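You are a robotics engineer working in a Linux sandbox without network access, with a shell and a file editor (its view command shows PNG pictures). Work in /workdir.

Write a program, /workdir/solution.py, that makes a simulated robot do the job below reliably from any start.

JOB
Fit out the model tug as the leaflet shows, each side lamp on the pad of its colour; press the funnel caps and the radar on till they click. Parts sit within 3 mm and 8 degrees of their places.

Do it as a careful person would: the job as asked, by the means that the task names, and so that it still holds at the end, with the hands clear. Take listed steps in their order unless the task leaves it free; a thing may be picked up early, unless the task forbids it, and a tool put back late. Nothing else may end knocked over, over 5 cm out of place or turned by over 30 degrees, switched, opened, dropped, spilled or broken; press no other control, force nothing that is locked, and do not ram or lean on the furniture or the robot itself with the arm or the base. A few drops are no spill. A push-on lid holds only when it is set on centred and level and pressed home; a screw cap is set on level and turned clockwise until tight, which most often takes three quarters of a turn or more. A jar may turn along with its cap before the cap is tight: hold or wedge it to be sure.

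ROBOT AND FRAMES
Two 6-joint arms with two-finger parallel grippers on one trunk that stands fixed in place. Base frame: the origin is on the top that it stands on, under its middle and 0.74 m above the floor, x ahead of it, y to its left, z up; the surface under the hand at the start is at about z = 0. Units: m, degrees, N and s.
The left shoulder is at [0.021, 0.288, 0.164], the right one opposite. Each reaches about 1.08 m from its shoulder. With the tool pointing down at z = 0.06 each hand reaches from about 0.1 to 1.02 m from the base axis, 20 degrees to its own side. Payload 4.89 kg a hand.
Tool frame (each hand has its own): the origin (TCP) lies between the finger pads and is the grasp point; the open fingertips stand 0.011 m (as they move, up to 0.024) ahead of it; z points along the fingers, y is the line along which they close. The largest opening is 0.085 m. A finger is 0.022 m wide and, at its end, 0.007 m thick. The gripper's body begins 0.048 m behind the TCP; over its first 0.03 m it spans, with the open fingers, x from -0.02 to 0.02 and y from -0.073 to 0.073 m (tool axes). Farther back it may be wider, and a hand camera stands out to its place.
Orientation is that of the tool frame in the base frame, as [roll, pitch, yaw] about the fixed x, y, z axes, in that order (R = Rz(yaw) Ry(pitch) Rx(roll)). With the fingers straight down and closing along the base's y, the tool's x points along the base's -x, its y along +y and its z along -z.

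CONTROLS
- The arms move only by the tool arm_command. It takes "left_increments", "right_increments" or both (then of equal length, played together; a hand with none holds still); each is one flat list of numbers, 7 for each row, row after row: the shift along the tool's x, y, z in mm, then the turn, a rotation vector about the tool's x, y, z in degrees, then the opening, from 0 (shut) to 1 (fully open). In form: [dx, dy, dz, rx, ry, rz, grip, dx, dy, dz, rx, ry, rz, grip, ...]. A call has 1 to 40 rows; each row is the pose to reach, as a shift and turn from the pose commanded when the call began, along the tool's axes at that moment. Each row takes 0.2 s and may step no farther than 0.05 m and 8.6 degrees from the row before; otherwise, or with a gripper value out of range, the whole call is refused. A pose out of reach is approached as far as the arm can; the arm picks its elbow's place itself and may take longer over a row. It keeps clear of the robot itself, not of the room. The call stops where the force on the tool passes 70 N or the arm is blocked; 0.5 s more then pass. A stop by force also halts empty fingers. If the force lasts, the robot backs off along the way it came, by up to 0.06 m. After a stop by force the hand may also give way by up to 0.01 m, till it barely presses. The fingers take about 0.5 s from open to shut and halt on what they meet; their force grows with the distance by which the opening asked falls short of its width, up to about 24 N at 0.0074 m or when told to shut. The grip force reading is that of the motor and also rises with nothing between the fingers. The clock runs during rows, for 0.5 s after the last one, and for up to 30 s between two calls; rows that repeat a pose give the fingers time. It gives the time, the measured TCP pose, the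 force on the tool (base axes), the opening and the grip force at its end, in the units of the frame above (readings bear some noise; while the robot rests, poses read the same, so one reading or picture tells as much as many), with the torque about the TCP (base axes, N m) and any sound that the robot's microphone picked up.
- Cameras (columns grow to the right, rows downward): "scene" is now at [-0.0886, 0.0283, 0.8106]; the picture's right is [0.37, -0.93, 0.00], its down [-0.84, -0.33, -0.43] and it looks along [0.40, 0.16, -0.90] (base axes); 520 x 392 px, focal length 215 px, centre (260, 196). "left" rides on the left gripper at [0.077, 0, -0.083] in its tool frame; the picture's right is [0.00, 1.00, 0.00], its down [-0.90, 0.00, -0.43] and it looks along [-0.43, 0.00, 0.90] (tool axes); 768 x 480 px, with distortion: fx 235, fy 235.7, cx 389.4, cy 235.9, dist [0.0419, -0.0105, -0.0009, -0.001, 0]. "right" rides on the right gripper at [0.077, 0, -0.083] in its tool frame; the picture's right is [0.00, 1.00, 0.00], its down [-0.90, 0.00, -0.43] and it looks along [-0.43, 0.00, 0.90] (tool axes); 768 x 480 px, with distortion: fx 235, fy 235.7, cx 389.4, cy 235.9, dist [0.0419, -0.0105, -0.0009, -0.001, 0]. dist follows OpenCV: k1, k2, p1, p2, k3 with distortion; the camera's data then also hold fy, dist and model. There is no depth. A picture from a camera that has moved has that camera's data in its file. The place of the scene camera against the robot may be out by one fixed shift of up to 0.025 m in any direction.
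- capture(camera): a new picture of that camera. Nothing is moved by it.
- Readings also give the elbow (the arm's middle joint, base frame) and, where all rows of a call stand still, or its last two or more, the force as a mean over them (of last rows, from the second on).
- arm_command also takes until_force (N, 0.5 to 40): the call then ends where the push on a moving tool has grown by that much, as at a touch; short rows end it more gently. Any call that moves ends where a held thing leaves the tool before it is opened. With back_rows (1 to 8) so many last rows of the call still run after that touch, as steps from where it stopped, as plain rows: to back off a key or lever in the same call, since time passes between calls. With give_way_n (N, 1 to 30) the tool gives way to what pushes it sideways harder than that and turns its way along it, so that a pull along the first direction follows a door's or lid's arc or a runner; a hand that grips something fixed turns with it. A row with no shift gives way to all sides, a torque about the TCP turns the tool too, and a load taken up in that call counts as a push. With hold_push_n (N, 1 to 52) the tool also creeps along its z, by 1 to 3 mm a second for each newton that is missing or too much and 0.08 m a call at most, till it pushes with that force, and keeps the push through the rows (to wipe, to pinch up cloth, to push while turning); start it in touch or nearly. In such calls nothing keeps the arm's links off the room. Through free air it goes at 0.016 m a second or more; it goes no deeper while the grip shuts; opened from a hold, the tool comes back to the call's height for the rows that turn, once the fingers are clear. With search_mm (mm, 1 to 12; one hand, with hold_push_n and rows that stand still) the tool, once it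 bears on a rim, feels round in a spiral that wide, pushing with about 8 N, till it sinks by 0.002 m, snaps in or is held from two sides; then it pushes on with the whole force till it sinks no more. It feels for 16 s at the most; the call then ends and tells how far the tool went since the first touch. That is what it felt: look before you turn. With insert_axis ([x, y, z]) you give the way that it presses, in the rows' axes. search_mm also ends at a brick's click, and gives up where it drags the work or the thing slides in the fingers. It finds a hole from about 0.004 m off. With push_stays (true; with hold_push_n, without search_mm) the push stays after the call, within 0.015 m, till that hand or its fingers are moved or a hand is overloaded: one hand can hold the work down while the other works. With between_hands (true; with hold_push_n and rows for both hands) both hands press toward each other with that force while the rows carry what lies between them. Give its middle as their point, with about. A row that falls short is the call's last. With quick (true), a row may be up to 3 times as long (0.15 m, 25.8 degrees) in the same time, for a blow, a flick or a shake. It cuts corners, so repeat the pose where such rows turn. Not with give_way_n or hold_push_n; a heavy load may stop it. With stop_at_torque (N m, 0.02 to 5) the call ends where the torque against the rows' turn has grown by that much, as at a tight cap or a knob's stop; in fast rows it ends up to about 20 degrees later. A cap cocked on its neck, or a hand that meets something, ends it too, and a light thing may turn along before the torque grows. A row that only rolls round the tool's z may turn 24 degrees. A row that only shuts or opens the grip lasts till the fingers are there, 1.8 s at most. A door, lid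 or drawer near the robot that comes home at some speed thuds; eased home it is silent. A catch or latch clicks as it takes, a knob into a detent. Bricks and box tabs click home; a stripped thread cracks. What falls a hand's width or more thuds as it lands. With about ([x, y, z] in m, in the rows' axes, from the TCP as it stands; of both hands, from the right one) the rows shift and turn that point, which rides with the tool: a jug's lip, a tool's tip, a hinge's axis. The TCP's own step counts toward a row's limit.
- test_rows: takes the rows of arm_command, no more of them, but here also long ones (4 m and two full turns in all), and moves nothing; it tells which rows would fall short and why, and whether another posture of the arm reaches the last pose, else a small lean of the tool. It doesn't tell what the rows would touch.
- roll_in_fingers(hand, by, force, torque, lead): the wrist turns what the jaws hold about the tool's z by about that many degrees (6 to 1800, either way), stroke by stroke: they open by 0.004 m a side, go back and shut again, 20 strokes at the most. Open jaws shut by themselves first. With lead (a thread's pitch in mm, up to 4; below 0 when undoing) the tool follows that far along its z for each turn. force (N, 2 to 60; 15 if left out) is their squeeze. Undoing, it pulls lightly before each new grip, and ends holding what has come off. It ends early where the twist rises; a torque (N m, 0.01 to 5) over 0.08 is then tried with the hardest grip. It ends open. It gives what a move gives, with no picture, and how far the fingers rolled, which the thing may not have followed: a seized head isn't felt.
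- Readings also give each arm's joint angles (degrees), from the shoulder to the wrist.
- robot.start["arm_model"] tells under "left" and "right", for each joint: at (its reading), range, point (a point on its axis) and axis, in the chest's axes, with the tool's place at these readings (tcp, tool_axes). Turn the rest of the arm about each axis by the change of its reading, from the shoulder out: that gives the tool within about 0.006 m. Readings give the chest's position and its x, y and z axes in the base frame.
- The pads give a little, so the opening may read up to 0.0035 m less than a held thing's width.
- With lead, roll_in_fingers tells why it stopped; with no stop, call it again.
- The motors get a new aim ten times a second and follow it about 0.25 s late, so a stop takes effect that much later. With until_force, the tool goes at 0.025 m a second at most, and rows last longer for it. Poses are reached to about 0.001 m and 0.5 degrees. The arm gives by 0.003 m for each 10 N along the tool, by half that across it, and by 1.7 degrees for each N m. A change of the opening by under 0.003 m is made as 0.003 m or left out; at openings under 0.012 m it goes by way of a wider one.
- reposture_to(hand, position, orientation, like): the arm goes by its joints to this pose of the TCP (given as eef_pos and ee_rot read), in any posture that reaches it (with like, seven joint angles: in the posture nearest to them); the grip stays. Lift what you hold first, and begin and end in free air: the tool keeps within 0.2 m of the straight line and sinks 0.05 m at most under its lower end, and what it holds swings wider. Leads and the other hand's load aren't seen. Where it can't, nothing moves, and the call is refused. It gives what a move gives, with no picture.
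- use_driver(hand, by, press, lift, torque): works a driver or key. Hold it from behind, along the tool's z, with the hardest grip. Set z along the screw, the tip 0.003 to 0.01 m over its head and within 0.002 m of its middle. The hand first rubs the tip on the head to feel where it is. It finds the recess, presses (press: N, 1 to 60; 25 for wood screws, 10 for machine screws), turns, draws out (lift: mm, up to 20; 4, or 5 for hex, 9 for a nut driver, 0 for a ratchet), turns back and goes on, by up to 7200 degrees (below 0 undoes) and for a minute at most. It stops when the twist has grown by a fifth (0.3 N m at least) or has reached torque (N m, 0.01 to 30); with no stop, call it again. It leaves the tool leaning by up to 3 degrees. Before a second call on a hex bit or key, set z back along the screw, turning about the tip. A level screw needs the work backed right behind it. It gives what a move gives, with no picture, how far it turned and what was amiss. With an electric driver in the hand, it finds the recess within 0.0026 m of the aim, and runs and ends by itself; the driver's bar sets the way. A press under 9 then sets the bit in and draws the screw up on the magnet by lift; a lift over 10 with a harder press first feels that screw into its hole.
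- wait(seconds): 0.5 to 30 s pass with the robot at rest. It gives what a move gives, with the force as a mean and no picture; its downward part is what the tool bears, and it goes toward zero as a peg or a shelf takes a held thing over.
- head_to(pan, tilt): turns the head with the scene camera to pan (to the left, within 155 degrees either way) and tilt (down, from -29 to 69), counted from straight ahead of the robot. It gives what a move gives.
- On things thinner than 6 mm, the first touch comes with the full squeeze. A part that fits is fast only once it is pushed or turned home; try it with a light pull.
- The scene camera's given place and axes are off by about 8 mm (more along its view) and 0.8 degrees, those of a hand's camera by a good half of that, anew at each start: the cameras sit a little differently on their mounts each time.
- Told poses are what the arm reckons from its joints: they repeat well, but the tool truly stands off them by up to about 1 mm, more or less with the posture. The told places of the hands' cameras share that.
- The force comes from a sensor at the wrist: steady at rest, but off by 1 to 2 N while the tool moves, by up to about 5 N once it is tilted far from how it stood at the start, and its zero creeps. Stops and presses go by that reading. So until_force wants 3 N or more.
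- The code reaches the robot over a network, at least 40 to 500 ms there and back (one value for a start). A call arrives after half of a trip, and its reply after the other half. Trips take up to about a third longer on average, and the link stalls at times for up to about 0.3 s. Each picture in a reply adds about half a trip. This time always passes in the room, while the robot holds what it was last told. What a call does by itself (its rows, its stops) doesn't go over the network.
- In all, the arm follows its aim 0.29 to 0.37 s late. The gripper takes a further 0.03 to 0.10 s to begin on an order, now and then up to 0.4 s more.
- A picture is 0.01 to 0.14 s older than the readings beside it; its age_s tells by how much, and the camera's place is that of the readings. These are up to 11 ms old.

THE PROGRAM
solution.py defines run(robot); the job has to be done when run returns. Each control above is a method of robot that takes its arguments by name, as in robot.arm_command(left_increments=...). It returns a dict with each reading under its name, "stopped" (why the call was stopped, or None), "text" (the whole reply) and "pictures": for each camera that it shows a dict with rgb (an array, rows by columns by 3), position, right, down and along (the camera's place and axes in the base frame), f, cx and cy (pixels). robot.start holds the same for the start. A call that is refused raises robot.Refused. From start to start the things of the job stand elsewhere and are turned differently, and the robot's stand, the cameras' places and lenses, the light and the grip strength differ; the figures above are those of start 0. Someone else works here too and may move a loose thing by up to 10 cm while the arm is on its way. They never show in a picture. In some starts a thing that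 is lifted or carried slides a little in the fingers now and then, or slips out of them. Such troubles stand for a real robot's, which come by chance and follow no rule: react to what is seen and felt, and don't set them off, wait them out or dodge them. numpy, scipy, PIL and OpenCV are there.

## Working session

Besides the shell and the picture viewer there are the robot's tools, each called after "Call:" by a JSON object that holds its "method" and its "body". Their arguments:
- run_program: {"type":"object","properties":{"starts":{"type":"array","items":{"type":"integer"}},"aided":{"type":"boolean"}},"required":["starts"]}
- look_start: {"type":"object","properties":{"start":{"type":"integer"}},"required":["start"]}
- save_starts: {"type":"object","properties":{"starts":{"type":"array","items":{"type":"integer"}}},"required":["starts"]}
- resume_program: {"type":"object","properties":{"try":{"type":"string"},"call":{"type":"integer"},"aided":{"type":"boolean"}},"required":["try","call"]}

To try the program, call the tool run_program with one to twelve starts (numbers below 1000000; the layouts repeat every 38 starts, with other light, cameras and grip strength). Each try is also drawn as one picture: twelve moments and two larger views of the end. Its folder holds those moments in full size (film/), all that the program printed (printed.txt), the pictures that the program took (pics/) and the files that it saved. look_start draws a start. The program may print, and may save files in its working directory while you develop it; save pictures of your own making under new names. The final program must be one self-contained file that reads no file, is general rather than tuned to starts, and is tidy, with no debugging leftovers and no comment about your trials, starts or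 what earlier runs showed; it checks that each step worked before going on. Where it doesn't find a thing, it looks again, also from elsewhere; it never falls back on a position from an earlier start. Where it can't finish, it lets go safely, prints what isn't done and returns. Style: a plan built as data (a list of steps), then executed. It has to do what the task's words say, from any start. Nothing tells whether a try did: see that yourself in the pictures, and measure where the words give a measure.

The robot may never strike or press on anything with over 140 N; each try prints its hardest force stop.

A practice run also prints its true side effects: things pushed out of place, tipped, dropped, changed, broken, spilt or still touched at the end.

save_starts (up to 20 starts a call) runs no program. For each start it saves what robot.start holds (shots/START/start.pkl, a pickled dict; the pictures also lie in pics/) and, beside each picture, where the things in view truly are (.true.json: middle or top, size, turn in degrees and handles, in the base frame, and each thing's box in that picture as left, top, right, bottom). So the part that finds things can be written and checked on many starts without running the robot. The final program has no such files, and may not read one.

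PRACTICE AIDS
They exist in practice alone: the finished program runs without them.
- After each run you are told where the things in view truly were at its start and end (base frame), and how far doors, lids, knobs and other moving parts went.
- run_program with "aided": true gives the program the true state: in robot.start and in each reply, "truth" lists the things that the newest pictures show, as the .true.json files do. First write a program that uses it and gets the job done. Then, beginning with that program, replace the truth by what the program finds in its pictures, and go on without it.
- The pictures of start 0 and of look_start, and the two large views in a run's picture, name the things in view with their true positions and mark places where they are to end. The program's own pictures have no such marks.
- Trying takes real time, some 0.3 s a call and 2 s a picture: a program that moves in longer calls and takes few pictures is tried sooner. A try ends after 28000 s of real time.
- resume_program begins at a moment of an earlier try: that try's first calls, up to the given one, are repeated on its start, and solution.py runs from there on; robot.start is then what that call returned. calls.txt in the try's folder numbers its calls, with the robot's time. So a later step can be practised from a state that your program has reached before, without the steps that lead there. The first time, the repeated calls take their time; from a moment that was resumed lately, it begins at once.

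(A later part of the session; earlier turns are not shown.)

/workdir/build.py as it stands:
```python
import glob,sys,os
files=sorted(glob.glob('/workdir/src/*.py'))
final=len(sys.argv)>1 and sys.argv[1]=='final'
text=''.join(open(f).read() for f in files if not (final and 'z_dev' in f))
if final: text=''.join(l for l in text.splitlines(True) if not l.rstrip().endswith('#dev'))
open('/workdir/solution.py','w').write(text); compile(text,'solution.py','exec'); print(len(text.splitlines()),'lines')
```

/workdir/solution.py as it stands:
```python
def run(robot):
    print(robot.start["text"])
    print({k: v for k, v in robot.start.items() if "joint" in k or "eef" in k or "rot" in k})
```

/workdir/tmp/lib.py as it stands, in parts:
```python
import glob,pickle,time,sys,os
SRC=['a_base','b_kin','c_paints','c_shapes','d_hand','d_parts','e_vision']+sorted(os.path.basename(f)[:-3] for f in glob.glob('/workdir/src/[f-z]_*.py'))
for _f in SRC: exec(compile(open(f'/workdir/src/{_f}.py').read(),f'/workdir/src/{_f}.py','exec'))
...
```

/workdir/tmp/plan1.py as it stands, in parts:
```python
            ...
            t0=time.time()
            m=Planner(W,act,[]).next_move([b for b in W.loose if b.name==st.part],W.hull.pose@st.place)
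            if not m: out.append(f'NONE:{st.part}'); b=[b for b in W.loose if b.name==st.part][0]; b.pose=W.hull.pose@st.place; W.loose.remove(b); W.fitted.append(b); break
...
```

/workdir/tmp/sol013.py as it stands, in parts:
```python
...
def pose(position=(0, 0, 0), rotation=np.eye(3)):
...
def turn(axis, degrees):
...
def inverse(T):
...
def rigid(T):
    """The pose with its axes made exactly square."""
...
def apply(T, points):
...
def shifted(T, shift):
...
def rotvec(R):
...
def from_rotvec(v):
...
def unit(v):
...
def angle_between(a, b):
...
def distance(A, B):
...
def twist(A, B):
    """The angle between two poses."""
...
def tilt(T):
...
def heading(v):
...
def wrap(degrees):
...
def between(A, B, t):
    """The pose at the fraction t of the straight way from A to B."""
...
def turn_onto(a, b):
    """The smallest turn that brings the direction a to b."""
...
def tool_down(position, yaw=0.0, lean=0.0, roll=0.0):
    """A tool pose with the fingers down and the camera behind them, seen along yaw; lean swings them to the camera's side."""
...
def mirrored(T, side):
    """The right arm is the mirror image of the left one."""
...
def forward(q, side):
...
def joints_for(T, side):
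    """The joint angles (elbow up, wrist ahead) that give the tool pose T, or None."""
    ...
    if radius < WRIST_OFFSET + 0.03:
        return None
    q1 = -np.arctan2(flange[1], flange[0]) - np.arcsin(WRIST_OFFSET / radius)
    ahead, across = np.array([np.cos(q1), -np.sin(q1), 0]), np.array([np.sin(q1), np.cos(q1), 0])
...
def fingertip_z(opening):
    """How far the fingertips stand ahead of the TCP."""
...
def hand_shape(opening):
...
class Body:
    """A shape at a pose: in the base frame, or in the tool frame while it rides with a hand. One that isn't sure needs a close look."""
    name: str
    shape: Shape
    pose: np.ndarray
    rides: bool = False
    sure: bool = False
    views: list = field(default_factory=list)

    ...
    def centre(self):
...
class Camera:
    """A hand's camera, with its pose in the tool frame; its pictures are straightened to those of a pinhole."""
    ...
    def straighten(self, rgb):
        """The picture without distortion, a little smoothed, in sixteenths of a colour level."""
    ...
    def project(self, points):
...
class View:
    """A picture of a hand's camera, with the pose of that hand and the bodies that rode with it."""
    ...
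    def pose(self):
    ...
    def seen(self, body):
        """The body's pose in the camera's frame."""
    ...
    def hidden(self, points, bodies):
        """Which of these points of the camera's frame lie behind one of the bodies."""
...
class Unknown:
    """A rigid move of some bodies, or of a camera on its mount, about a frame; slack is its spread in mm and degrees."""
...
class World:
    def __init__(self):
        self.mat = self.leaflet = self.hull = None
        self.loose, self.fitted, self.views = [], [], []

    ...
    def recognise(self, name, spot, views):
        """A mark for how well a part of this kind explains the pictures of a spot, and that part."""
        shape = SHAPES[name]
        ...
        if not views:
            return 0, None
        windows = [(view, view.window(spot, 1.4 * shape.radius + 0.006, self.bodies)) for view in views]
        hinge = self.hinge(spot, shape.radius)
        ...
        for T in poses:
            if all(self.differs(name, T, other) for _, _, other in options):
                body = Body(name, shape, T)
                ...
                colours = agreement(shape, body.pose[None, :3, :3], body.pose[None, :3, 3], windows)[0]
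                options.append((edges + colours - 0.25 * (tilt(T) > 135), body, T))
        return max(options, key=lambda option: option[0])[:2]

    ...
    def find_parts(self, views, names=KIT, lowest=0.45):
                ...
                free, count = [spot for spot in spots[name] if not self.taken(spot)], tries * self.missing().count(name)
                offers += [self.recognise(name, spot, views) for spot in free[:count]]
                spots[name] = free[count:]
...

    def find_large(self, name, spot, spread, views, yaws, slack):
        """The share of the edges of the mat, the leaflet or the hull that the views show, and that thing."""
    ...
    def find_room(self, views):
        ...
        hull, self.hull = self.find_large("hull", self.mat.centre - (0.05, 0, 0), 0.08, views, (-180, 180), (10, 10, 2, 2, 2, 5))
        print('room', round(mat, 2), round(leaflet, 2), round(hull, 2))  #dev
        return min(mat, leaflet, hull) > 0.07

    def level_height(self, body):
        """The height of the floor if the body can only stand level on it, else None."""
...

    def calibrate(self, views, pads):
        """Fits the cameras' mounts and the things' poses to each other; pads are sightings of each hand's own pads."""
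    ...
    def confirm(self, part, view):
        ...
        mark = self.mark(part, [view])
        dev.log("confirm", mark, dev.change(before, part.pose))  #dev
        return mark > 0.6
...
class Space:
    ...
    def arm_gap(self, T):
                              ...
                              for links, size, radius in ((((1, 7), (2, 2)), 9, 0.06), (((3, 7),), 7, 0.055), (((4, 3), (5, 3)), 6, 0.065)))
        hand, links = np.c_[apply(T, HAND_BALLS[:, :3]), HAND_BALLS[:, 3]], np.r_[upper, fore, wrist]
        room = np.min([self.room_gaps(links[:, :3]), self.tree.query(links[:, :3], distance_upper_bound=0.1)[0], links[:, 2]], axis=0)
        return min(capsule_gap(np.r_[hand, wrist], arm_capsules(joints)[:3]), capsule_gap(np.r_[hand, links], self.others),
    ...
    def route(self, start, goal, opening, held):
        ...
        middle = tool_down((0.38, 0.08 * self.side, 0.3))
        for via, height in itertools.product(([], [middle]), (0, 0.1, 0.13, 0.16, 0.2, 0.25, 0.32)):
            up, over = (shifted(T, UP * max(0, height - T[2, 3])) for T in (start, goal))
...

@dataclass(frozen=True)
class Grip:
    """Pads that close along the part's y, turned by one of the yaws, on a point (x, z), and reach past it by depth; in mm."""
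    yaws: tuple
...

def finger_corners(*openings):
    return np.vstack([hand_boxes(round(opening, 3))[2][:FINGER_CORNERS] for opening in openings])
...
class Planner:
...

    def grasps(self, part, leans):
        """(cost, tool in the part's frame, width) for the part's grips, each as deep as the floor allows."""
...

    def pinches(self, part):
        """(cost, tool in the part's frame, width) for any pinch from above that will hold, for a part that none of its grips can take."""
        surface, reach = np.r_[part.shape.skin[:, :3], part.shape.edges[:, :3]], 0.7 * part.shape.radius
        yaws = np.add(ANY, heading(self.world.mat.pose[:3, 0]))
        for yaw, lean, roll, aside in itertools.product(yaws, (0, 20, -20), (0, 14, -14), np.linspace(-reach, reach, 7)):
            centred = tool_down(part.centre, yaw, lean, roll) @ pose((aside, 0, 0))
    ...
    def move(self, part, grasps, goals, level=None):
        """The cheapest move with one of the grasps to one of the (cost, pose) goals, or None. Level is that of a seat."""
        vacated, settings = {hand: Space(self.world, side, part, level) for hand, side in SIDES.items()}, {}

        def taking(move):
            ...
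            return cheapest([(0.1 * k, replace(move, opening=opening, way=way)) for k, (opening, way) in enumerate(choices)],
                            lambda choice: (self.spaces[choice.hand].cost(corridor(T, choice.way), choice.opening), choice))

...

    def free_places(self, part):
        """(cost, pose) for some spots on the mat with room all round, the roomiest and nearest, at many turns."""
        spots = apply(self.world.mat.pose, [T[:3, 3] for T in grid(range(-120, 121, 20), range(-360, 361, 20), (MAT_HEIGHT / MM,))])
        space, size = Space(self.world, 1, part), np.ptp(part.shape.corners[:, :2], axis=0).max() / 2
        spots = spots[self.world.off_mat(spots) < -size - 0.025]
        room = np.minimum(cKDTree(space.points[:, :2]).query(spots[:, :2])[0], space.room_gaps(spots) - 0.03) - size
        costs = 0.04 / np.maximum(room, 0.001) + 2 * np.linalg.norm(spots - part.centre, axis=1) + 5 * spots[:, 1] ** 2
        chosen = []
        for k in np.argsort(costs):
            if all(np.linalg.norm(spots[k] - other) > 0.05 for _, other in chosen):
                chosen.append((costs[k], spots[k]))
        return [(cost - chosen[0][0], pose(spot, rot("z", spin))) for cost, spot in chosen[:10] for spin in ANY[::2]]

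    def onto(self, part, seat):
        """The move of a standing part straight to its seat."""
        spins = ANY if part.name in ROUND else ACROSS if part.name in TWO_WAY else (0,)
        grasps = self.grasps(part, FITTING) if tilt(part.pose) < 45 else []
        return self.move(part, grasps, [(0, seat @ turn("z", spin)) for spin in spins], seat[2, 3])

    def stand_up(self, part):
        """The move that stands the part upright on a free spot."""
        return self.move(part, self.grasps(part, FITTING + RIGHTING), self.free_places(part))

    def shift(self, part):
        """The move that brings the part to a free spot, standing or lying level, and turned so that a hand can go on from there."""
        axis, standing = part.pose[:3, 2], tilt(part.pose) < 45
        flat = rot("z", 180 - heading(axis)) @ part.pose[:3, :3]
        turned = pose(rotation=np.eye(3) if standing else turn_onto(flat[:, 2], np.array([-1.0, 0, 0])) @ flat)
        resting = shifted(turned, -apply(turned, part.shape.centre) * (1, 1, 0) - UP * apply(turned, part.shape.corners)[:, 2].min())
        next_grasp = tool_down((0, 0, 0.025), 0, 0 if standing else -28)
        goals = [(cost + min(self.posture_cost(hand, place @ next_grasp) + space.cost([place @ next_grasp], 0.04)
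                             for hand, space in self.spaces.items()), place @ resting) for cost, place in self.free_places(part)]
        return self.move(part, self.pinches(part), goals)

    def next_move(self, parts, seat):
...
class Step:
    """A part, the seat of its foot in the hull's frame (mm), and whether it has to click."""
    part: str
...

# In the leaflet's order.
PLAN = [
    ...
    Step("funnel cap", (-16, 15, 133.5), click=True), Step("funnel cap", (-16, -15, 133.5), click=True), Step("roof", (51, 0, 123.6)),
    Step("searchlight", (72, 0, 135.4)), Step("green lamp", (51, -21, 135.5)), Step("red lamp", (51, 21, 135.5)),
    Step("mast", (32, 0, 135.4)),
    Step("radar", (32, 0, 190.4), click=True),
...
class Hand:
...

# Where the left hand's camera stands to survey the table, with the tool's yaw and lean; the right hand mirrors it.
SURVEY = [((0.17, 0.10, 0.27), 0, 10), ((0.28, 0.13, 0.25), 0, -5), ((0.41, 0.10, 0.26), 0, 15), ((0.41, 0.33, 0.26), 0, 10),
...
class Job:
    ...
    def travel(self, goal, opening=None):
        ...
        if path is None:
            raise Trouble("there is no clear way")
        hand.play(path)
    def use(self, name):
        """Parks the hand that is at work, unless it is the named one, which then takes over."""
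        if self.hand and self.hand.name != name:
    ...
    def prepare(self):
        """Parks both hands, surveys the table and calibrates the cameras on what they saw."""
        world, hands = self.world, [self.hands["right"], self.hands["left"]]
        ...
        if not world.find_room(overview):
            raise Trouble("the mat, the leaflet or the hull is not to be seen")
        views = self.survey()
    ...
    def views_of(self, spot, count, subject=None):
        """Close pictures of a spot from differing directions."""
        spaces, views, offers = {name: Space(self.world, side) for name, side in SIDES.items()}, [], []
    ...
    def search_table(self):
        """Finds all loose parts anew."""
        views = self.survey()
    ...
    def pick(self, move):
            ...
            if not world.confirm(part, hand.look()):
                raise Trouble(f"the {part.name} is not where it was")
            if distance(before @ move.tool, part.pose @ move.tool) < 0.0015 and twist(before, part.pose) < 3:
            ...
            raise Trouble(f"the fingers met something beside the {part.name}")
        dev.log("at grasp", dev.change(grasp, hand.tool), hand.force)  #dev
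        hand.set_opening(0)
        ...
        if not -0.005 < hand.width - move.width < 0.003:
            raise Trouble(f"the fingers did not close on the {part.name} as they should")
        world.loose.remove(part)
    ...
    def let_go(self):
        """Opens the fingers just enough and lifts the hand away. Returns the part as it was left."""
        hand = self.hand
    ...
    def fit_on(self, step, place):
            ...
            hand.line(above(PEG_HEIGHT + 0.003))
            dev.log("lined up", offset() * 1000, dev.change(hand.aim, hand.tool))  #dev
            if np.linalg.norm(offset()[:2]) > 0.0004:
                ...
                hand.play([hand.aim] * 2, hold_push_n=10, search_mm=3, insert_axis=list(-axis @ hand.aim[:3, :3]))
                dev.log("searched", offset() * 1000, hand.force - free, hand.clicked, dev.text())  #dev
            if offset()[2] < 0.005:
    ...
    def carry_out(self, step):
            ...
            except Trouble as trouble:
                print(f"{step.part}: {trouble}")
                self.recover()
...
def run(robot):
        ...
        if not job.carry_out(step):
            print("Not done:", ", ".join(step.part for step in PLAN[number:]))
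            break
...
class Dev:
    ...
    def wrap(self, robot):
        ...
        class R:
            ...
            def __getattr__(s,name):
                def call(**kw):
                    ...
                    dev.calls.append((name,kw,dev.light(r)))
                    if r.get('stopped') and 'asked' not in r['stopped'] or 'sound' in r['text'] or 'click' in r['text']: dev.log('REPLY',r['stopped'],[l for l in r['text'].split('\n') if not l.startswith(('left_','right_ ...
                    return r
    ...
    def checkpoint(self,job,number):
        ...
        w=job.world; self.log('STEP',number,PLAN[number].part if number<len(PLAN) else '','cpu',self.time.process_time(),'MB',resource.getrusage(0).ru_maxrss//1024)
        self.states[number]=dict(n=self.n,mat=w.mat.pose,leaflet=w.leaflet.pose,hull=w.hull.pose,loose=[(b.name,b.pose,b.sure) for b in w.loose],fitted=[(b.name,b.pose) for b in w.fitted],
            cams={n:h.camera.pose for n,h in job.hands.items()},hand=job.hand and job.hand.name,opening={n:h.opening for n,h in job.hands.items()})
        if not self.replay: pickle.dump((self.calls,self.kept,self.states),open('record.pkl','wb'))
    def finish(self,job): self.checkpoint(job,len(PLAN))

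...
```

```bash
cd /workdir && cat > tmp/ed.py <<'E'
def sub(f,a,b,n=1):
    f='/workdir/src/'+f+'.py'
    s=open(f).read(); assert s.count(a)>=1,(f,a); assert n==0 or s.count(a)==1,(f,a,s.count(a)); open(f,'w').write(s.replace(a,b))
def cut(f,a,b,new):
    f='/workdir/src/'+f+'.py'
    s=open(f).read(); i=s.index(a); j=s.index(b,i+1) if b else len(s); open(f,'w').write(s[:i]+new+s[j:])
E
cat > src/k_hand.py <<'E'


# ---------------------------------------------------------------- driving a hand

class Trouble(Exception):
    """Something went otherwise than planned."""


class Obstructed(Trouble):
    """The hand can't go, or take hold, where it was meant to."""


class Hand:
    """One arm with its gripper and camera. Tool is its measured pose, aim the one last commanded."""

    def __init__(self, robot, name):
        self.robot, self.name, self.side = robot, name, SIDES[name]
        self.opening, self.held, self.clicked = WIDEST, None, False
        self.note(robot.start)
        self.aim, self.camera = self.tool, Camera(robot.start["pictures"][name], self.tool)

    def note(self, reply):
        position, angles, self.width = (reply[f"{self.name}_{key}"] for key in ("eef_pos", "ee_rot", "grip_width"))
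        self.force = np.array(reply[f"{self.name}_contact_force"])  #dev
        self.tool = pose(position, Rotation.from_euler("xyz", angles, degrees=True).as_matrix())
        self.clicked |= any(line.startswith("heard") and ("snap" in line or "click" in line) for line in reply["text"].splitlines())

    def send(self, poses, **options):
        """One command, with a row for each tool pose. Returns why it was cut short, if it was."""
        rows = [[*D[:3, 3] / MM, *np.degrees(rotvec(D[:3, :3])), self.opening / WIDEST] for D in inverse(self.aim) @ poses]
        try:
            reply = self.robot.arm_command(**{f"{self.name}_increments": np.ravel(rows).tolist()}, **options)
        except self.robot.Refused as refusal:
            raise Obstructed(f"a move was refused: {refusal}") from None
        self.note(reply)
        cut = reply["stopped"] or ("the arm fell short" if "out of reach" in reply["text"] else "")
        self.aim = self.tool if cut or "hold_push_n" in options else rigid(poses[-1])
        if "left the tool" in cut:
            raise Trouble("the part slipped out of the fingers")
        return cut

    def play(self, path):
        """Moves through tool poses in free air. If it is stopped, it goes a little way back."""
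        way = [self.aim, *path]
        for first in range(0, len(path), 20):
            if cut := self.send(path[first:first + 20]):
                reached = int(np.argmin([distance(T, self.tool) + twist(T, self.tool) / 300 for T in way[:first + 21]]))
                for T in way[max(0, reached - 3):reached + 1][::-1]:
                    self.send(self.rows_to(T))
                raise Obstructed(cut)
        if distance(self.tool, path[-1]) > 0.0025 or twist(self.tool, path[-1]) > 1.5:
            self.aim = self.tool
            self.send(self.rows_to(path[-1]) + path[-1:])

    def rows_to(self, goal, step=0.03):
        count = min(int(max(distance(self.aim, goal) / step, twist(self.aim, goal) / 6)) + 1, 39)
        return [between(self.aim, goal, (k + 1) / count) for k in range(count)]

    def line(self, goal, step=0.03):
        self.play(self.rows_to(goal, step) + [goal])

    def feel(self, goal, force, step=MM):
        """Moves straight toward a tool pose till the push has grown by this force. Returns whether it did."""
        cut = self.send(self.rows_to(goal, step), until_force=force)
        if cut and "as was asked" not in cut:
            raise Obstructed(cut)
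        return bool(cut)

    def set_opening(self, opening):
        self.opening = min(opening, WIDEST)
        self.send([self.aim] * 2)

    def look(self):
        picture = self.robot.capture(camera=self.name)["pictures"][self.name]
        riders = [Body("hand", hand_shape(round(self.width, 3)), np.eye(4), rides=True), *filter(None, [self.held])]
        return View(self.camera.straighten(picture["rgb"]), self.camera, self.tool, riders)
E
cat > src/l_job.py <<'E'


# ---------------------------------------------------------------- doing the job

# Where the left hand's camera stands to survey the table, with the tool's yaw and lean; the right hand mirrors it.
SURVEY = [((0.17, 0.10, 0.27), 0, 10), ((0.28, 0.13, 0.25), 0, -5), ((0.41, 0.10, 0.26), 0, 15), ((0.41, 0.33, 0.26), 0, 10),
          ((0.30, 0.36, 0.26), 0, 25), ((0.33, 0.30, 0.26), -80, 10), ((0.30, 0.08, 0.25), -90, 10), ((0.34, 0.27, 0.25), 70, 10),
          ((0.24, 0.16, 0.25), 70, 5)]
MOVES_PER_STEP, SEARCHES_PER_STEP = 16, 3


class Job:
    def __init__(self, robot):
        self.hands = {name: Hand(robot, name) for name in SIDES}
        self.world, self.hand, self.refused = World(), None, []
        self.way_out = None  # the pose to which the working hand withdraws while it is down among the things

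    # Moving about: one hand works while the other is parked.

    def travel(self, goal, opening=WIDEST):
        hand = self.hand
        hand.opening = hand.opening if hand.held else opening
        path = Space(self.world, hand.side).route(hand.aim, goal, max(hand.opening, hand.width), hand.held)
        if path is None:
            raise Obstructed("there is no clear way")
        hand.play(path)

    def withdraw(self):
        if self.way_out is not None:
            goal, self.way_out = self.way_out, None
            self.hand.line(goal, 0.012)

    def use(self, name):
        """Parks the hand that is at work, unless it is the named one, which then takes over."""
        if self.hand and self.hand.name != name:
            self.travel(forward(PARK_JOINTS, self.hand.side))
        self.hand = self.hands.get(name)
        return self.hand

    # Looking.

    def look_from(self, name, T):
        """A list with the picture from this tool pose; an empty one if the hand can't get there."""
        try:
            self.use(name)
            self.travel(T)
        except Obstructed:
            return []
        return [self.hand.look()]

    def prepare(self):
        """Parks both hands, surveys the table and calibrates the cameras on what they saw."""
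        world, hands, overview = self.world, [self.hands["right"], self.hands["left"]], []
        for hand in hands:
            hand.line(shifted(hand.aim, UP * (0.45 - hand.aim[2, 3])))
        for change in ((0, 0, 0, 0, 0, 0), (-15, 0, 25, 25, 0, -15), (-15, 10, 25, 35, 0, -45)):
            for hand in hands:
                hand.play(sweep(hand.aim, forward(PARK_JOINTS + change, hand.side), hand.side))
                overview.append(hand.look())
                if any(change):
                    hand.play(sweep(hand.aim, forward(PARK_JOINTS, hand.side), hand.side))
            if world.find_room(overview):
                break
        else:
            raise Trouble("the mat, the leaflet or the hull is not to be seen")
        views = self.survey(0)
        pads = [aim_at_pads([view for view in views if view.camera is hand.camera], hand.width) for hand in hands]
        world.find_room(overview + views[::2])
        world.calibrate(views, pads)
        world.find_parts(views)
        world.calibrate(views, pads)
        dev.surveyed(self)  #dev

    def survey(self, scatter):
        """Pictures of the whole table, from places scattered by so much round the usual ones."""
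        views = []
        for hand in sorted(self.hands.values(), key=lambda hand: hand is not self.hand):
            space = Space(self.world, hand.side)
            for position, yaw, lean in SURVEY:
                T = tool_down(position + RANDOM.uniform(-scatter, scatter, 3), yaw + 1000 * RANDOM.uniform(-scatter, scatter), lean)
                T = mirrored(T @ pose(-hand.camera.pose[:3, 3] * (1, hand.side, 1)), hand.side)
                choices = (shifted(T, (0, -inward * hand.side, lift)) for inward in (0, 0.04, 0.08, 0.12) for lift in (0, 0.03, 0.06, 0.1))
                T = next((T for T in choices if space.hand_gap(T, WIDEST) >= FAR and space.arm_gap(T) > -0.005), None)
                views += [] if T is None else self.look_from(hand.name, T)
        return views

    def views_of(self, spot, count, subject=None, reaches=(0.17, 0.2, 0.24, 0.3)):
        """Close pictures of a spot from differing directions."""
        spaces, views, offers = {name: Space(self.world, side) for name, side in SIDES.items()}, [], []
        others = [body for body in self.world.bodies if body is not subject]
        for hand, yaw, lean in itertools.product(self.hands.values(), ANY[::2], (-12, 5, 25, 45)):
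            for reach in reaches:
                T = tool_down(spot, yaw, lean) @ pose(-apply(hand.camera.pose, (0, 0, reach)))
                view = View(None, hand.camera, T, [])
                if spaces[hand.name].arm_gap(T) > 0.005 and spaces[hand.name].hand_gap(T, WIDEST) >= FAR:
                    if not view.hidden(apply(inverse(view.pose), spot[None]), others)[0]:
                        offers.append((hand, view, 8 * reach + 0.5 * (lean > 30)))
                    break

        def cost(offer):
            hand, view, base = offer
            alike = sum(2 * np.exp(-angle_between(view.pose[:3, 2], other.pose[:3, 2]) / 25) for other in views)
            return base + alike + (twist(hand.tool, view.tool) / 300 if hand is self.hand else 0.8) + abs(joints_for(view.tool, hand.side)[5]) / 500

        for _ in range(2 * count):
            if offers and len(views) < count:
                offers.sort(key=cost)
                hand, view, _ = offers.pop(0)
                views += self.look_from(hand.name, view.tool)
        return views

    def inspect(self, part):
        """Finds out anew, from close by, whether and how a loose part lies at its place or near it."""
        world = self.world
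        views = self.views_of(part.centre, 3, part)
        world.loose.remove(part)
        found = world.recognise(part.name, part.centre, views)
        dev.log("inspect", part.name, *([found.mark, dev.change(part.pose, found.pose), tilt(found.pose)] if found else []))  #dev
        if found and found.mark > max(0.5, 0.6 * part.mark):
            found.views, found.sure = views, True
            world.loose.append(found)
        else:
            world.find_parts(views, [part.name], max(0.55, 0.6 * part.mark))

    def search_table(self):
        """Finds all loose parts anew."""
        views = self.survey(0.03)
        self.world.loose = []
        self.find_hull(views, self.world.hull.centre)
        self.world.find_parts(views)
        dev.surveyed(self)  #dev

    def find_hull(self, views, focus):
        """Brings the hull's pose up to date. Returns whether it was about where it was thought to be."""
        world = self.world
        if world.track_hull(views, focus):
            return True
        self.withdraw()
        views = [self.hand.look()] if self.hand.held else self.views_of(world.hull.centre + 0.03 * UP, 3, world.hull, (0.34, 0.4))
        if not world.find_hull(views):
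            raise Trouble("the hull is not to be found")
        return False

    # Handling.

    def pick(self, move):
        world, hand, part = self.world, self.use(move.hand), move.part
        self.travel(shifted(part.pose @ move.tool, move.way), move.opening)
        for _ in range(3):
            before, part.sure = part.pose, False
            if not world.confirm(part, hand.look()):
                raise Trouble(f"the {part.name} is not where it was")
            if distance(before @ move.tool, part.pose @ move.tool) < 0.0015 and twist(before, part.pose) < 3:
                break
            hand.line(shifted(part.pose @ move.tool, move.way))
        grasp, back = part.pose @ move.tool, unit(move.way)
        self.way_out = shifted(grasp, move.way)
        if hand.feel(shifted(grasp, 0.004 * back), 6, 0.005) or hand.feel(grasp, 6, 0.002):
            if distance(hand.tool, grasp) > 0.003:
                raise Obstructed(f"the fingers met something on the way to the {part.name}")
        dev.log("at grasp", dev.change(grasp, hand.tool), hand.force)  #dev
        hand.set_opening(0)
        dev.log("width", hand.width * 1000, move.width * 1000, hand.force)  #dev
        if not -0.004 < hand.width - move.width < 0.003:
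            raise (Trouble if hand.width < 0.002 else Obstructed)(f"the fingers did not close on the {part.name} as they should")
        world.loose.remove(part)
        error = inverse(hand.tool) @ grasp
        settled = pose(error[:3, 3] * (1, 0, 1), from_rotvec(rotvec(error[:3, :3]) * (0, 1, 0)))
        hand.held = replace(part, pose=settled @ inverse(move.tool), rides=True, views=[])
        world.settle_held(hand.held, hand.look())
        self.withdraw()

    def look_at_held(self):
        """A picture from the working hand, by which the part's pose in the fingers is brought up to date."""
        view = self.hand.look()
        if self.hand.width < 0.002:
            raise Trouble("the part slipped out of the fingers")
        self.world.track_held(self.hand.held, view)
        return view

    def let_go(self):
        """Opens the fingers just enough and lifts the hand away. Returns the part as it was left."""
        hand = self.hand
        part, hand.held = replace(hand.held, pose=hand.tool @ hand.held.pose, rides=False), None
        hand.set_opening(hand.width + LET_GO)
        self.way_out = shifted(hand.aim, UP * standoff(part, part.pose))
        return part

    def put_down(self, goal):
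        hand, held = self.hand, self.hand.held
        self.travel(shifted(goal @ inverse(held.pose), UP * standoff(held, goal)))
        self.look_at_held()
        rest, self.way_out = goal @ inverse(held.pose), hand.aim
        if not hand.feel(shifted(rest, UP * 0.006), 4, 0.005):
            hand.feel(shifted(rest, -UP * 0.004), 3)
        part = self.let_go()
        part.sure = tilt(goal) < 45
        self.world.loose.append(part)
        self.withdraw()

    def fit_on(self, place):
        """Sets the held part on its pegs and lets go of it; place is its pose there in the hull's frame. Returns the part."""
        world, hand, held = self.world, self.hand, self.hand.held

        def above(height):
            return world.hull.pose @ place @ pose(UP * height) @ inverse(held.pose)

        def offset():
            return (inverse(world.hull.pose @ place) @ hand.tool @ held.pose)[:3, 3]

        def move_by(x, y, z):
            return shifted(hand.aim, (world.hull.pose @ place)[:3, :3] @ (x, y, z))

        def sight():
            if not self.find_hull([self.look_at_held()], apply(world.hull.pose, place[:3, 3])):
                raise Trouble("the hull has moved")

        self.travel(shifted(above(0), UP * standoff(held, place)))
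        sight()
        self.way_out = shifted(above(0), UP * standoff(held, place))
        hand.line(above(PEG_HEIGHT + 0.008), 0.012)
        for attempt in range(4):
            sight()
            hand.line(above(PEG_HEIGHT + 0.003))
            dev.log("lined up", offset() * 1000)  #dev
            if np.linalg.norm(offset()[:2]) > 0.0004:
                hand.line(move_by(*-0.6 * offset()[:2], -MM))
            hand.clicked = False
            hand.feel(move_by(0, 0, -offset()[2] - 0.007), 8)
            dev.log("lowered", offset() * 1000)  #dev
            if attempt and offset()[2] > 0.005:
                hand.send([hand.aim] * 2, hold_push_n=10, search_mm=2 + attempt, insert_axis=(-above(0)[:3, :3].T @ world.hull.pose[:3, 2]).tolist())
                dev.log("searched", offset() * 1000, dev.text()[1:])  #dev
            if offset()[2] < 0.005:
                break
            hand.line(move_by(0, 0, PEG_HEIGHT + 0.005 - offset()[2]))
        else:
            raise Trouble(f"the {held.name} does not go onto its peg")
        if offset()[2] > 0.0015:
            hand.feel(move_by(0, 0, -offset()[2] - 0.006), 13)
            dev.log("pushed", offset() * 1000)  #dev
        return self.let_go()

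    def check(self, part, place):
        """Makes sure by eye that a part just let go of sits at its place in the hull's frame; if not, it is loose again."""
        world = self.world
        part.pose = world.hull.pose @ place
        world.fitted.append(part)
        self.withdraw()
        views = [self.hand.look()]
        self.find_hull(views, part.centre)
        if world.sits(part, views):
            return
        views = self.views_of(part.centre, 3, part)
        self.find_hull(views, part.centre)
        if not world.sits(part, views):
            world.fitted.remove(part)
            world.loose.append(part)
            part.sure = False
            raise Trouble(f"the {part.name} does not sit as it should")

    def press_home(self, part, name, grasp):
        """Presses on a part's top with the shut fingertips till it clicks; they come as they did for its grasp."""
        hand, axis, attitude = self.use(name), part.pose[:3, 2], grasp[:3, :3]
        tip = (0.008 * np.tanh(-10 * axis @ attitude[:, 0]), 0, fingertip_z(0))
        touching = pose(apply(part.pose, UP * part.shape.corners[:, 2].max()) - attitude @ tip, attitude)
        self.travel(shifted(touching, UP * 0.04), 0)
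        self.way_out = hand.aim
        for force in (32, 40, 40):
            hand.line(shifted(touching, 0.004 * axis), 0.012)
            hand.feel(shifted(touching, -0.02 * axis), force)
            dev.log("pressed", force, dev.change(touching, hand.tool), hand.clicked)  #dev
            if hand.clicked:
                break
        self.withdraw()
        return hand.clicked

    def recover(self):
        """Brings the working hand clear of things and what it holds back to the mat; a part that has fallen is looked for."""
        world, hand, fallen = self.world, self.hand, None
        if hand.held:
            hand.set_opening(0)
            if hand.width < 0.002:
                fallen = self.let_go()
                fallen.pose, fallen.sure = pose((*fallen.centre[:2], MAT_HEIGHT)), False
        elif hand.opening == 0:
            hand.set_opening(hand.width + LET_GO)
        self.withdraw()
        if hand.held:
            self.put_down(Planner(world, hand.name, self.refused).unload(hand.name, hand.tool, hand.held))
        if fallen:
            world.loose.append(fallen)
            self.inspect(fallen)

    # The steps.

    def advance(self, step):
        """Makes the next move toward a step. Returns whether its part is in place."""
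        world = self.world
        parts, place = [part for part in world.loose if part.name == step.part], world.place_of(step)
        move = Planner(world, self.hand.name, self.refused).next_move(parts, world.hull.pose @ place)
        dev.log("move", step.part, move and dev.describe(move))  #dev
        if move is None:
            self.refused.clear()
            self.inspect(min(parts, key=lambda part: part.sure))
            return False
        if not move.part.sure:
            self.inspect(move.part)
            return False
        place, aimed_at = inverse(world.hull.pose) @ move.goal, move.part.pose @ move.tool
        try:
            self.pick(move)
            aimed_at = move.goal @ move.tool
            if not move.final:
                self.put_down(move.goal)
                return False
            part = self.fit_on(place)
        except Obstructed:
            self.refused.append((move.hand, aimed_at))
            raise
        self.last_fit = part, move.hand, self.hand.aim
        self.check(part, place)
        return True

    def carry_out(self, step):
        """Returns whether the step got done."""
        count, searches, upset = len(self.world.fitted), 0, False
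        for _ in range(MOVES_PER_STEP):
            try:
                if upset:
                    self.recover()
                    upset = False
                if len(self.world.fitted) > count:
                    if not step.click or self.hands[self.last_fit[1]].clicked or self.press_home(*self.last_fit):
                        return True
                elif any(part.name == step.part for part in self.world.loose):
                    self.advance(step)
                elif searches < SEARCHES_PER_STEP:
                    searches += 1
                    self.search_table()
            except Trouble as trouble:
                print(f"{step.part}: {trouble}")
                dev.log("TROUBLE", trouble)  #dev
                upset = True
        return False

    def finish(self):
        """Leaves the hands empty and parked."""
        for _ in range(3 if self.hand else 0):
            try:
                self.recover()
                self.use(None)
                return
            except Trouble as trouble:
                print(f"Clearing the hands: {trouble}")


def run(robot):
    robot = dev.wrap(robot)  #dev
    job, steps = Job(robot), list(PLAN)
    try:
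        job.prepare()
        dev.checkpoint(job, 0)  #dev
        while steps and job.carry_out(steps[0]):
            steps.pop(0)
            dev.checkpoint(job, len(PLAN) - len(steps))  #dev
    except Trouble as trouble:
        print(trouble)
    finally:
        job.finish()
        dev.finish(job)  #dev
    print("Not done: " + ", ".join(step.part for step in steps) if steps else "The tug is fitted out.")
E
python3 - <<'E'
exec(open('/workdir/tmp/ed.py').read())
# bodies
sub('e_vision','''    """A shape at a pose: in the base frame, or in the tool frame while it rides with a hand. One that isn't sure needs a close look."""''',
'''    """A shape at a pose: in the base frame, or in the tool frame while it rides with a hand.

    Its mark tells how well it matched the pictures in which it was found. One that isn't sure needs a close look."""''')
sub('e_vision','    rides: bool = False\n','    rides: bool = False\n    mark: float = 0\n')
# world
sub('g_world','''        """A mark for how well a part of this kind explains the pictures of a spot, and that part."""''','''        """The part of this kind that best explains the pictures of a spot, or None."""''')
sub('g_world','            return 0, None\n','            return None\n',0)
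sub('g_world','''                options.append((edges + colours - 0.25 * (tilt(T) > 135), body, T))
        return max(options, key=lambda option: option[0])[:2]''','''                body.mark = edges + colours - 0.25 * (tilt(T) > 135)
                options.append((body, T))
        return max((body for body, _ in options), key=lambda body: body.mark)''')
sub('g_world','for _, _, other in options','for _, other in options')
cut('g_world','                offers += [self.recognise','    def find_large','''                offers += filter(None, (self.recognise(name, spot, views) for spot in free[:count]))
                spots[name] = free[count:]
            for body in sorted(offers, key=lambda body: -body.mark):
                if body.mark > max(least, lowest) and body.name in self.missing() and not self.taken(body.centre):
                    body.sure = body.mark > 0.7 and body.name in ROUND and self.level_height(body) is not None
                    self.loose.append(body)

''')
cut('g_world','    def level_height','    def calibrate','''    def find_hull(self, views):
        """Finds the hull anew, with what is on it, near where it was. Returns whether it shows well there."""
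        yaw, bodies = heading(self.hull.pose[:3, 0]), [self.hull, *self.fitted]
        share, found = self.find_large("hull", self.hull.centre, 0.05, views, (yaw - 60, yaw + 60), (10, 10, 2, 2, 2, 5))
        dev.log("FIND HULL", share, dev.change(self.hull.pose, found.pose))  #dev
        if share > 0.5 * self.hull.mark:
            Unknown(bodies, self.hull.pose, (1,) * 6).move_to(found.pose)
        return self.track_hull(views, self.hull.centre)

    def level_height(self, body):
        """The height of the floor if the body can only stand level on it, else None."""
        if tilt(body.pose) > 12 or body.pose[2, 3] > MAT_HEIGHT + 0.004:
            return None
        if self.off_mat(apply(body.pose, body.shape.corners[body.shape.corners[:, 2] < MM])).max() < 0.001:
            return MAT_HEIGHT
        return 0.0 if self.off_mat(apply(body.pose, body.shape.cloud)).min() > 0.001 and body.pose[2, 3] < 0.004 else None

    def unknown(self, body, slack):
        """The moves open to a body; one that stands level is first set level on its floor."""
        unknown, height = Unknown([body], middle_frame(body), slack), self.level_height(body)
        if height is not None:
            unknown = Unknown([body], body.pose, (*slack[:2], 0.02, 0.02, 0.02, slack[5]))
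            unknown.start = pose((*body.pose[:2, 3], height), turn_onto(body.pose[:3, 2], UP) @ body.pose[:3, :3])
            unknown.move_to(unknown.start)
        return unknown

''')
cut('g_world','        dev.log("confirm"',None,'''        dev.log("confirm", mark, part.mark, dev.change(before, part.pose))  #dev
        dev.keep("confirm", view, [part], before)  #dev
        return mark > 0.55 * part.mark

    def settle_held(self, held, view):
        """Refits a part on which the fingers have just closed; it still rests where it lay."""
        unknown = Unknown([held], pose(held.centre), (0.7, 0.3, 0.3, 1, 1.5, 1))
        share = fit([unknown], [(view, held)], [], (3, 2, 1.5))
        dev.log("settled", share, unknown.moved[:3] * 1000, np.degrees(unknown.moved[3:]))  #dev
        dev.keep("held", view, [held])  #dev

    def track_held(self, held, view):
        """Follows a part in the fingers: either it has stayed as it was, or it has slid down."""
        before, sightings = held.pose, [(view, held)]
        stayed = fit([Unknown([held], pose(held.centre), (0.15, 0.15, 0.15, 0.4, 0.6, 0.4))], sightings, [], (2, 1.5))
        slid = replace(held, pose=before)
        down = turn_onto(UP, unit(-view.tool[2, :3] * (1, 0, 1)))
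        slides = [pose(UP * drop * MM, rot("y", pitch)) for drop in range(2, 13, 2) for pitch in (0, -8, 8)]
        sole = View(view.image, view.camera, view.tool, [body for body in view.riders if body is not held])
        share = fit_from(slides, Unknown([slid], pose(slid.centre, down), (0.4, 0.3, 1.5, 1, 3, 1)), [(sole, slid)], [], (3, 2, 1.5))
        if share > 1.4 * stayed + 0.02:
            held.pose = slid.pose
        dev.log("SLID" if held.pose is slid.pose else "held", stayed, share, (slid.centre - apply(before, held.shape.centre)) * 1000, np.degrees(rotvec(slid.pose[:3, :3] @ before[:3, :3].T)))  #dev
        dev.keep("held", view, [held], before)  #dev

    def track_hull(self, views, focus):
        """Refits the hull with what is on it; edges near the focus count most. Returns whether it is still about where it was."""
        hull, bodies = self.hull, [self.hull, *self.fitted]
        sightings, before = [(view, body) for view in views for body in bodies], self.hull.pose

        def refit():
            return fit([Unknown(bodies, pose(focus, hull.pose[:3, :3]), (2, 2, 1, 0.5, 0.5, 1.5))], sightings, self.bodies, (4, 2.5, 1.5),
                       lambda body, points: 0.2 + 1 / (1 + np.sum((apply(body.pose, points) - focus) ** 2, axis=1) / 0.04 ** 2))

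        share = refit()
        if share < 0.7 * hull.mark:
            offsets = [T @ turn("x", roll) for T in grid((0, -6, 6), (0, -5, 5)) for roll in (0, -4, 4)]
            fit_from(offsets, Unknown(bodies, hull.pose, (4, 4, 2, 3, 1.5, 3)), sightings, self.bodies, (6, 4, 2.5))
            dev.log("HULL refit", share)  #dev
            share = refit()
        dev.log("hull", share, dev.change(before, hull.pose))  #dev
        dev.keep("hull", views[0], bodies)  #dev
        if share < 0.45 * hull.mark:
            Unknown(bodies, hull.pose, (1,) * 6).move_to(before)
            return False
        hull.mark += 0.2 * (share - hull.mark)
        return True

    def sits(self, part, views):
        """Whether the views show a fitted part at its place. Its pose is kept only if they do."""
        seat = part.pose
        fit([Unknown([part], pose(part.centre, seat[:3, :3]), (1, 1, 1, 1.5, 1.5, 6))], [(view, part) for view in views], self.bodies)
        mark, spin = self.mark(part, views), 0 if part.name in ROUND else angle_between(part.pose[:3, 0], seat[:3, 0])
        dev.log("sits", part.name, mark, part.mark, dev.change(seat, part.pose))  #dev
        dev.keep("sits", views[0], [part], seat)  #dev
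        good, part.pose = mark > 0.35 * part.mark and distance(seat, part.pose) < 0.0025 and spin < 5, seat
        part.views = views if part.name == "roof" else []
        return good

    def place_of(self, step):
        """A step's place in the hull's frame; a lamp goes on the side where the roof shows the pad of its colour."""
        place = pose(np.array(step.seat) * MM)
        if step.pad is None:
            return place
        roof = next(body for body in self.fitted if body.name == "roof")
        ring = np.array([(np.cos(a), np.sin(a), 0) for a in np.radians(ANY)]) * 0.0055

        def likeness(place):
            total = 0
            for view in roof.views:
                points = apply(view.seen(self.hull) @ place, ring)
                u, v = np.rint(view.camera.project(points[~view.hidden(points, [roof])])).astype(int).T
                red, green, _ = np.log(view.image[v, u] / 16 + 20).T
                total += np.mean(green - red if step.pad == "green" else red - green) if len(u) else 0
            return total

        dev.log("pads", step.pad, likeness(place), likeness(mirrored(place, -1)))  #dev
        return max(place, mirrored(place, -1), key=likeness)
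''')
sub('g_world','''        print('room', round(mat, 2), round(leaflet, 2), round(hull, 2))  #dev
''','''        dev.log('room', mat, leaflet, hull)  #dev
        self.hull.mark = 0.8 * hull
''')
sub('g_world','self.loose, self.fitted, self.views = [], [], []','self.loose, self.fitted = [], []')
# plan
cut('j_plan','    """A part, the seat','# In the leaflet','''    """A part, the seat of its foot in the hull's frame (mm), whether it has to click, and the colour of its pad."""
    part: str
    seat: tuple
    click: bool = False
    pad: str = None


''')
sub('j_plan','Step("green lamp", (51, -21, 135.5)), Step("red lamp", (51, 21, 135.5)),','\n    Step("green lamp", (51, -21, 135.5), pad="green"), Step("red lamp", (51, 21, 135.5), pad="red"),')
sub('j_plan','135.4)), \n','135.4)),\n')
# space
sub('h_space','''        hand, links = np.c_[apply(T, HAND_BALLS[:, :3]), HAND_BALLS[:, 3]], np.r_[upper, fore, wrist]
''','''        housings = np.c_[[*np.linspace(joints[1], 1.5 * joints[1] - 0.5 * joints[0], 3), joints[2]], np.full(4, 0.078)]
        hand, links = np.c_[apply(T, HAND_BALLS[:, :3]), HAND_BALLS[:, 3]], np.r_[upper, fore, wrist, housings]
''')
sub('h_space','''        for via, height in itertools.product(([], [middle]), (0, 0.1, 0.13, 0.16, 0.2, 0.25, 0.32)):''',
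'''        heights = (0, 0.1, 0.13, 0.16, 0.2, 0.25, 0.32)[2 if distance(start, goal) > 0.06 else 0:]
        for via, height in itertools.product(([], [middle]), heights):''')
# moves
cut('i_moves','    """Pads that close along','@dataclass(frozen=True)\nclass Move','''    """Pads that close along the part's y, turned by one of the yaws, on a point, and reach past it by depth; in mm.

    They stay above the floor, a height in the part's frame."""
    yaws: tuple
    width: float
    point: tuple
    depth: float
    penalty: float = 0
    floor: float = 0


def by_pegs(top, *places):
    return [Grip(ANY, 6, (x, y, top + 5.5), 4, 2 + np.hypot(x, y) / 20, top + 0.5) for x, y in places]


ANY, ACROSS, ALONG = tuple(range(0, 360, 15)), (0, 180), (90, 270)
GRIPS = {
    "bollard": [Grip(ANY, 15.8, (0, 0, 18), 14)],
    "capstan": [Grip(ANY, 22, (0, 0, 22), 16)],
    "work boat": [Grip(ALONG, 24, (0, 0, 9), 7)],
    "winch": [Grip(ACROSS, 42, (0, 0, 7), 5), Grip(ALONG, 28, (0, 0, 7), 5)],
    "deckhouse": [Grip(ACROSS, 58, (x, 0, 16), 12, abs(x) / 25) for x in (0, 25, -25)],
    "funnel": [Grip(ANY, 22, (0, 0, 24), 12)],
    "wheelhouse": [Grip(ACROSS, 46, (-2, 0, 16), 12), Grip(ALONG, 49, (0.5, 0, 16), 12, 0.5)],
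    "funnel cap": [Grip(ANY, 22.8, (0, 0, 7), 5.5)],
    "roof": [Grip(ACROSS, 58, (-2, 0, 7), 5.5), Grip(ALONG, 62, (1, 0, 7), 5.5, 0.5)],
    "searchlight": [Grip(ACROSS, 14, (0, 0, 17), 12), Grip(ALONG, 14, (0, 0, 17), 12, 1)],
    "red lamp": [Grip(ANY, 12.8, (0, 0, 11), 7)],
    "green lamp": [Grip(ANY, 12.8, (0, 0, 11), 7)],
    "mast": [Grip(ANY, 17.3, (0, 0, 9), 6), Grip(ANY, 18.2, (0, 0, 53.5), 9, 2)],
    "radar": [Grip(ACROSS, 37.6, (0, 0, 16.5), 10), Grip(ALONG, 16, (0, 0, 7), 5.5, 0.5)],
}
# Grips that serve only to fetch a part out of a corner.
PEG_GRIPS = {"deckhouse": by_pegs(27.8, (16, 0), (42, 0), (-38, 15), (-38, -15)), "wheelhouse": by_pegs(29.8, (12, 0), (-12, 0)),
             "roof": by_pegs(11.8, (21, 0), (-19, 0), (0, 21), (0, -21))}
LET_GO, TIP_ROOM = 0.007, 0.0011
# Leans of the tool against a part's axis, to fit it and to stand it up.
FITTING, RIGHTING = (0, 12, -12, 25, -25), (-35, -28, -20, 33, 40, 47, 55, 62, 70)


''')
cut('i_moves','    def grasps(','    def pinches(','''    def grasps(self, part, grips, leans):
        """(cost, tool in the part's frame, width) for these grips, each as deep as the floor allows."""
        level = heading(part.pose[2, :3])
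        for grip in grips:
            width, depths, yaws = grip.width * MM, np.arange(grip.depth, 2.9, -0.5), np.add(grip.yaws, level * (part.name in ROUND))
            if tilt(part.pose) > 45:
                yaws = [yaw for yaw in (level, level + 180) if np.abs(wrap(yaws - yaw)).min() < 20]
            for yaw, lean in itertools.product(yaws, leans):
                centred = tool_down(np.array(grip.point) * MM, yaw, lean)
                asides = (0,) if lean == 0 else (0, 4, -4, 7.5, -7.5) if grip.floor else (0, 4, -4)
                for aside in asides if (part.pose @ centred)[2, 2] < -0.3 else ():
                    shifts = np.c_[np.full(len(depths), aside), 0 * depths, depths - fingertip_z(width) / MM] * MM
                    corners = apply(centred, finger_corners(width) + shifts[:, None])
                    free = np.minimum(corners[..., 2].min(axis=1) - grip.floor * MM, self.heights(apply(part.pose, corners))) > TIP_ROOM
                    if free.any():
                        cost = grip.penalty + 0.05 * abs(aside) + 4 * (1 / depths[free.argmax()] - 1 / grip.depth)
                        yield cost, centred @ pose(shifts[free.argmax()]), width

''')
sub('i_moves','0.7 * part.shape.radius\n','min(0.7 * part.shape.radius, 0.016)\n')
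sub('i_moves','(0, 20, -20), (0, 14, -14)','(0, 20, -20, 38), (0, 14, -14)')
sub('i_moves','''        vacated, settings = {hand: Space(self.world, side, part, level) for hand, side in SIDES.items()}, {}
''','''        foot, settings = apply(part.pose, part.shape.corners)[:, 2].min(), {}
        occupied, vacated = ({hand: Space(self.world, side, *state) for hand, side in SIDES.items()}
                             for state in ((None, foot if foot > 0.03 else None), (part, level)))
''')
sub('i_moves','(self.spaces[choice.hand].cost(','(occupied[choice.hand].cost(')
cut('i_moves','    def free_places(','    def shift(','''    def free_places(self, part):
        """(cost, pose) for some spots on the mat with room all round, the roomiest and nearest, at the turns that fit."""
        spots = apply(self.world.mat.pose, [T[:3, 3] for T in grid(range(-100, 101, 20), range(-340, 341, 20), (MAT_HEIGHT / MM,))])
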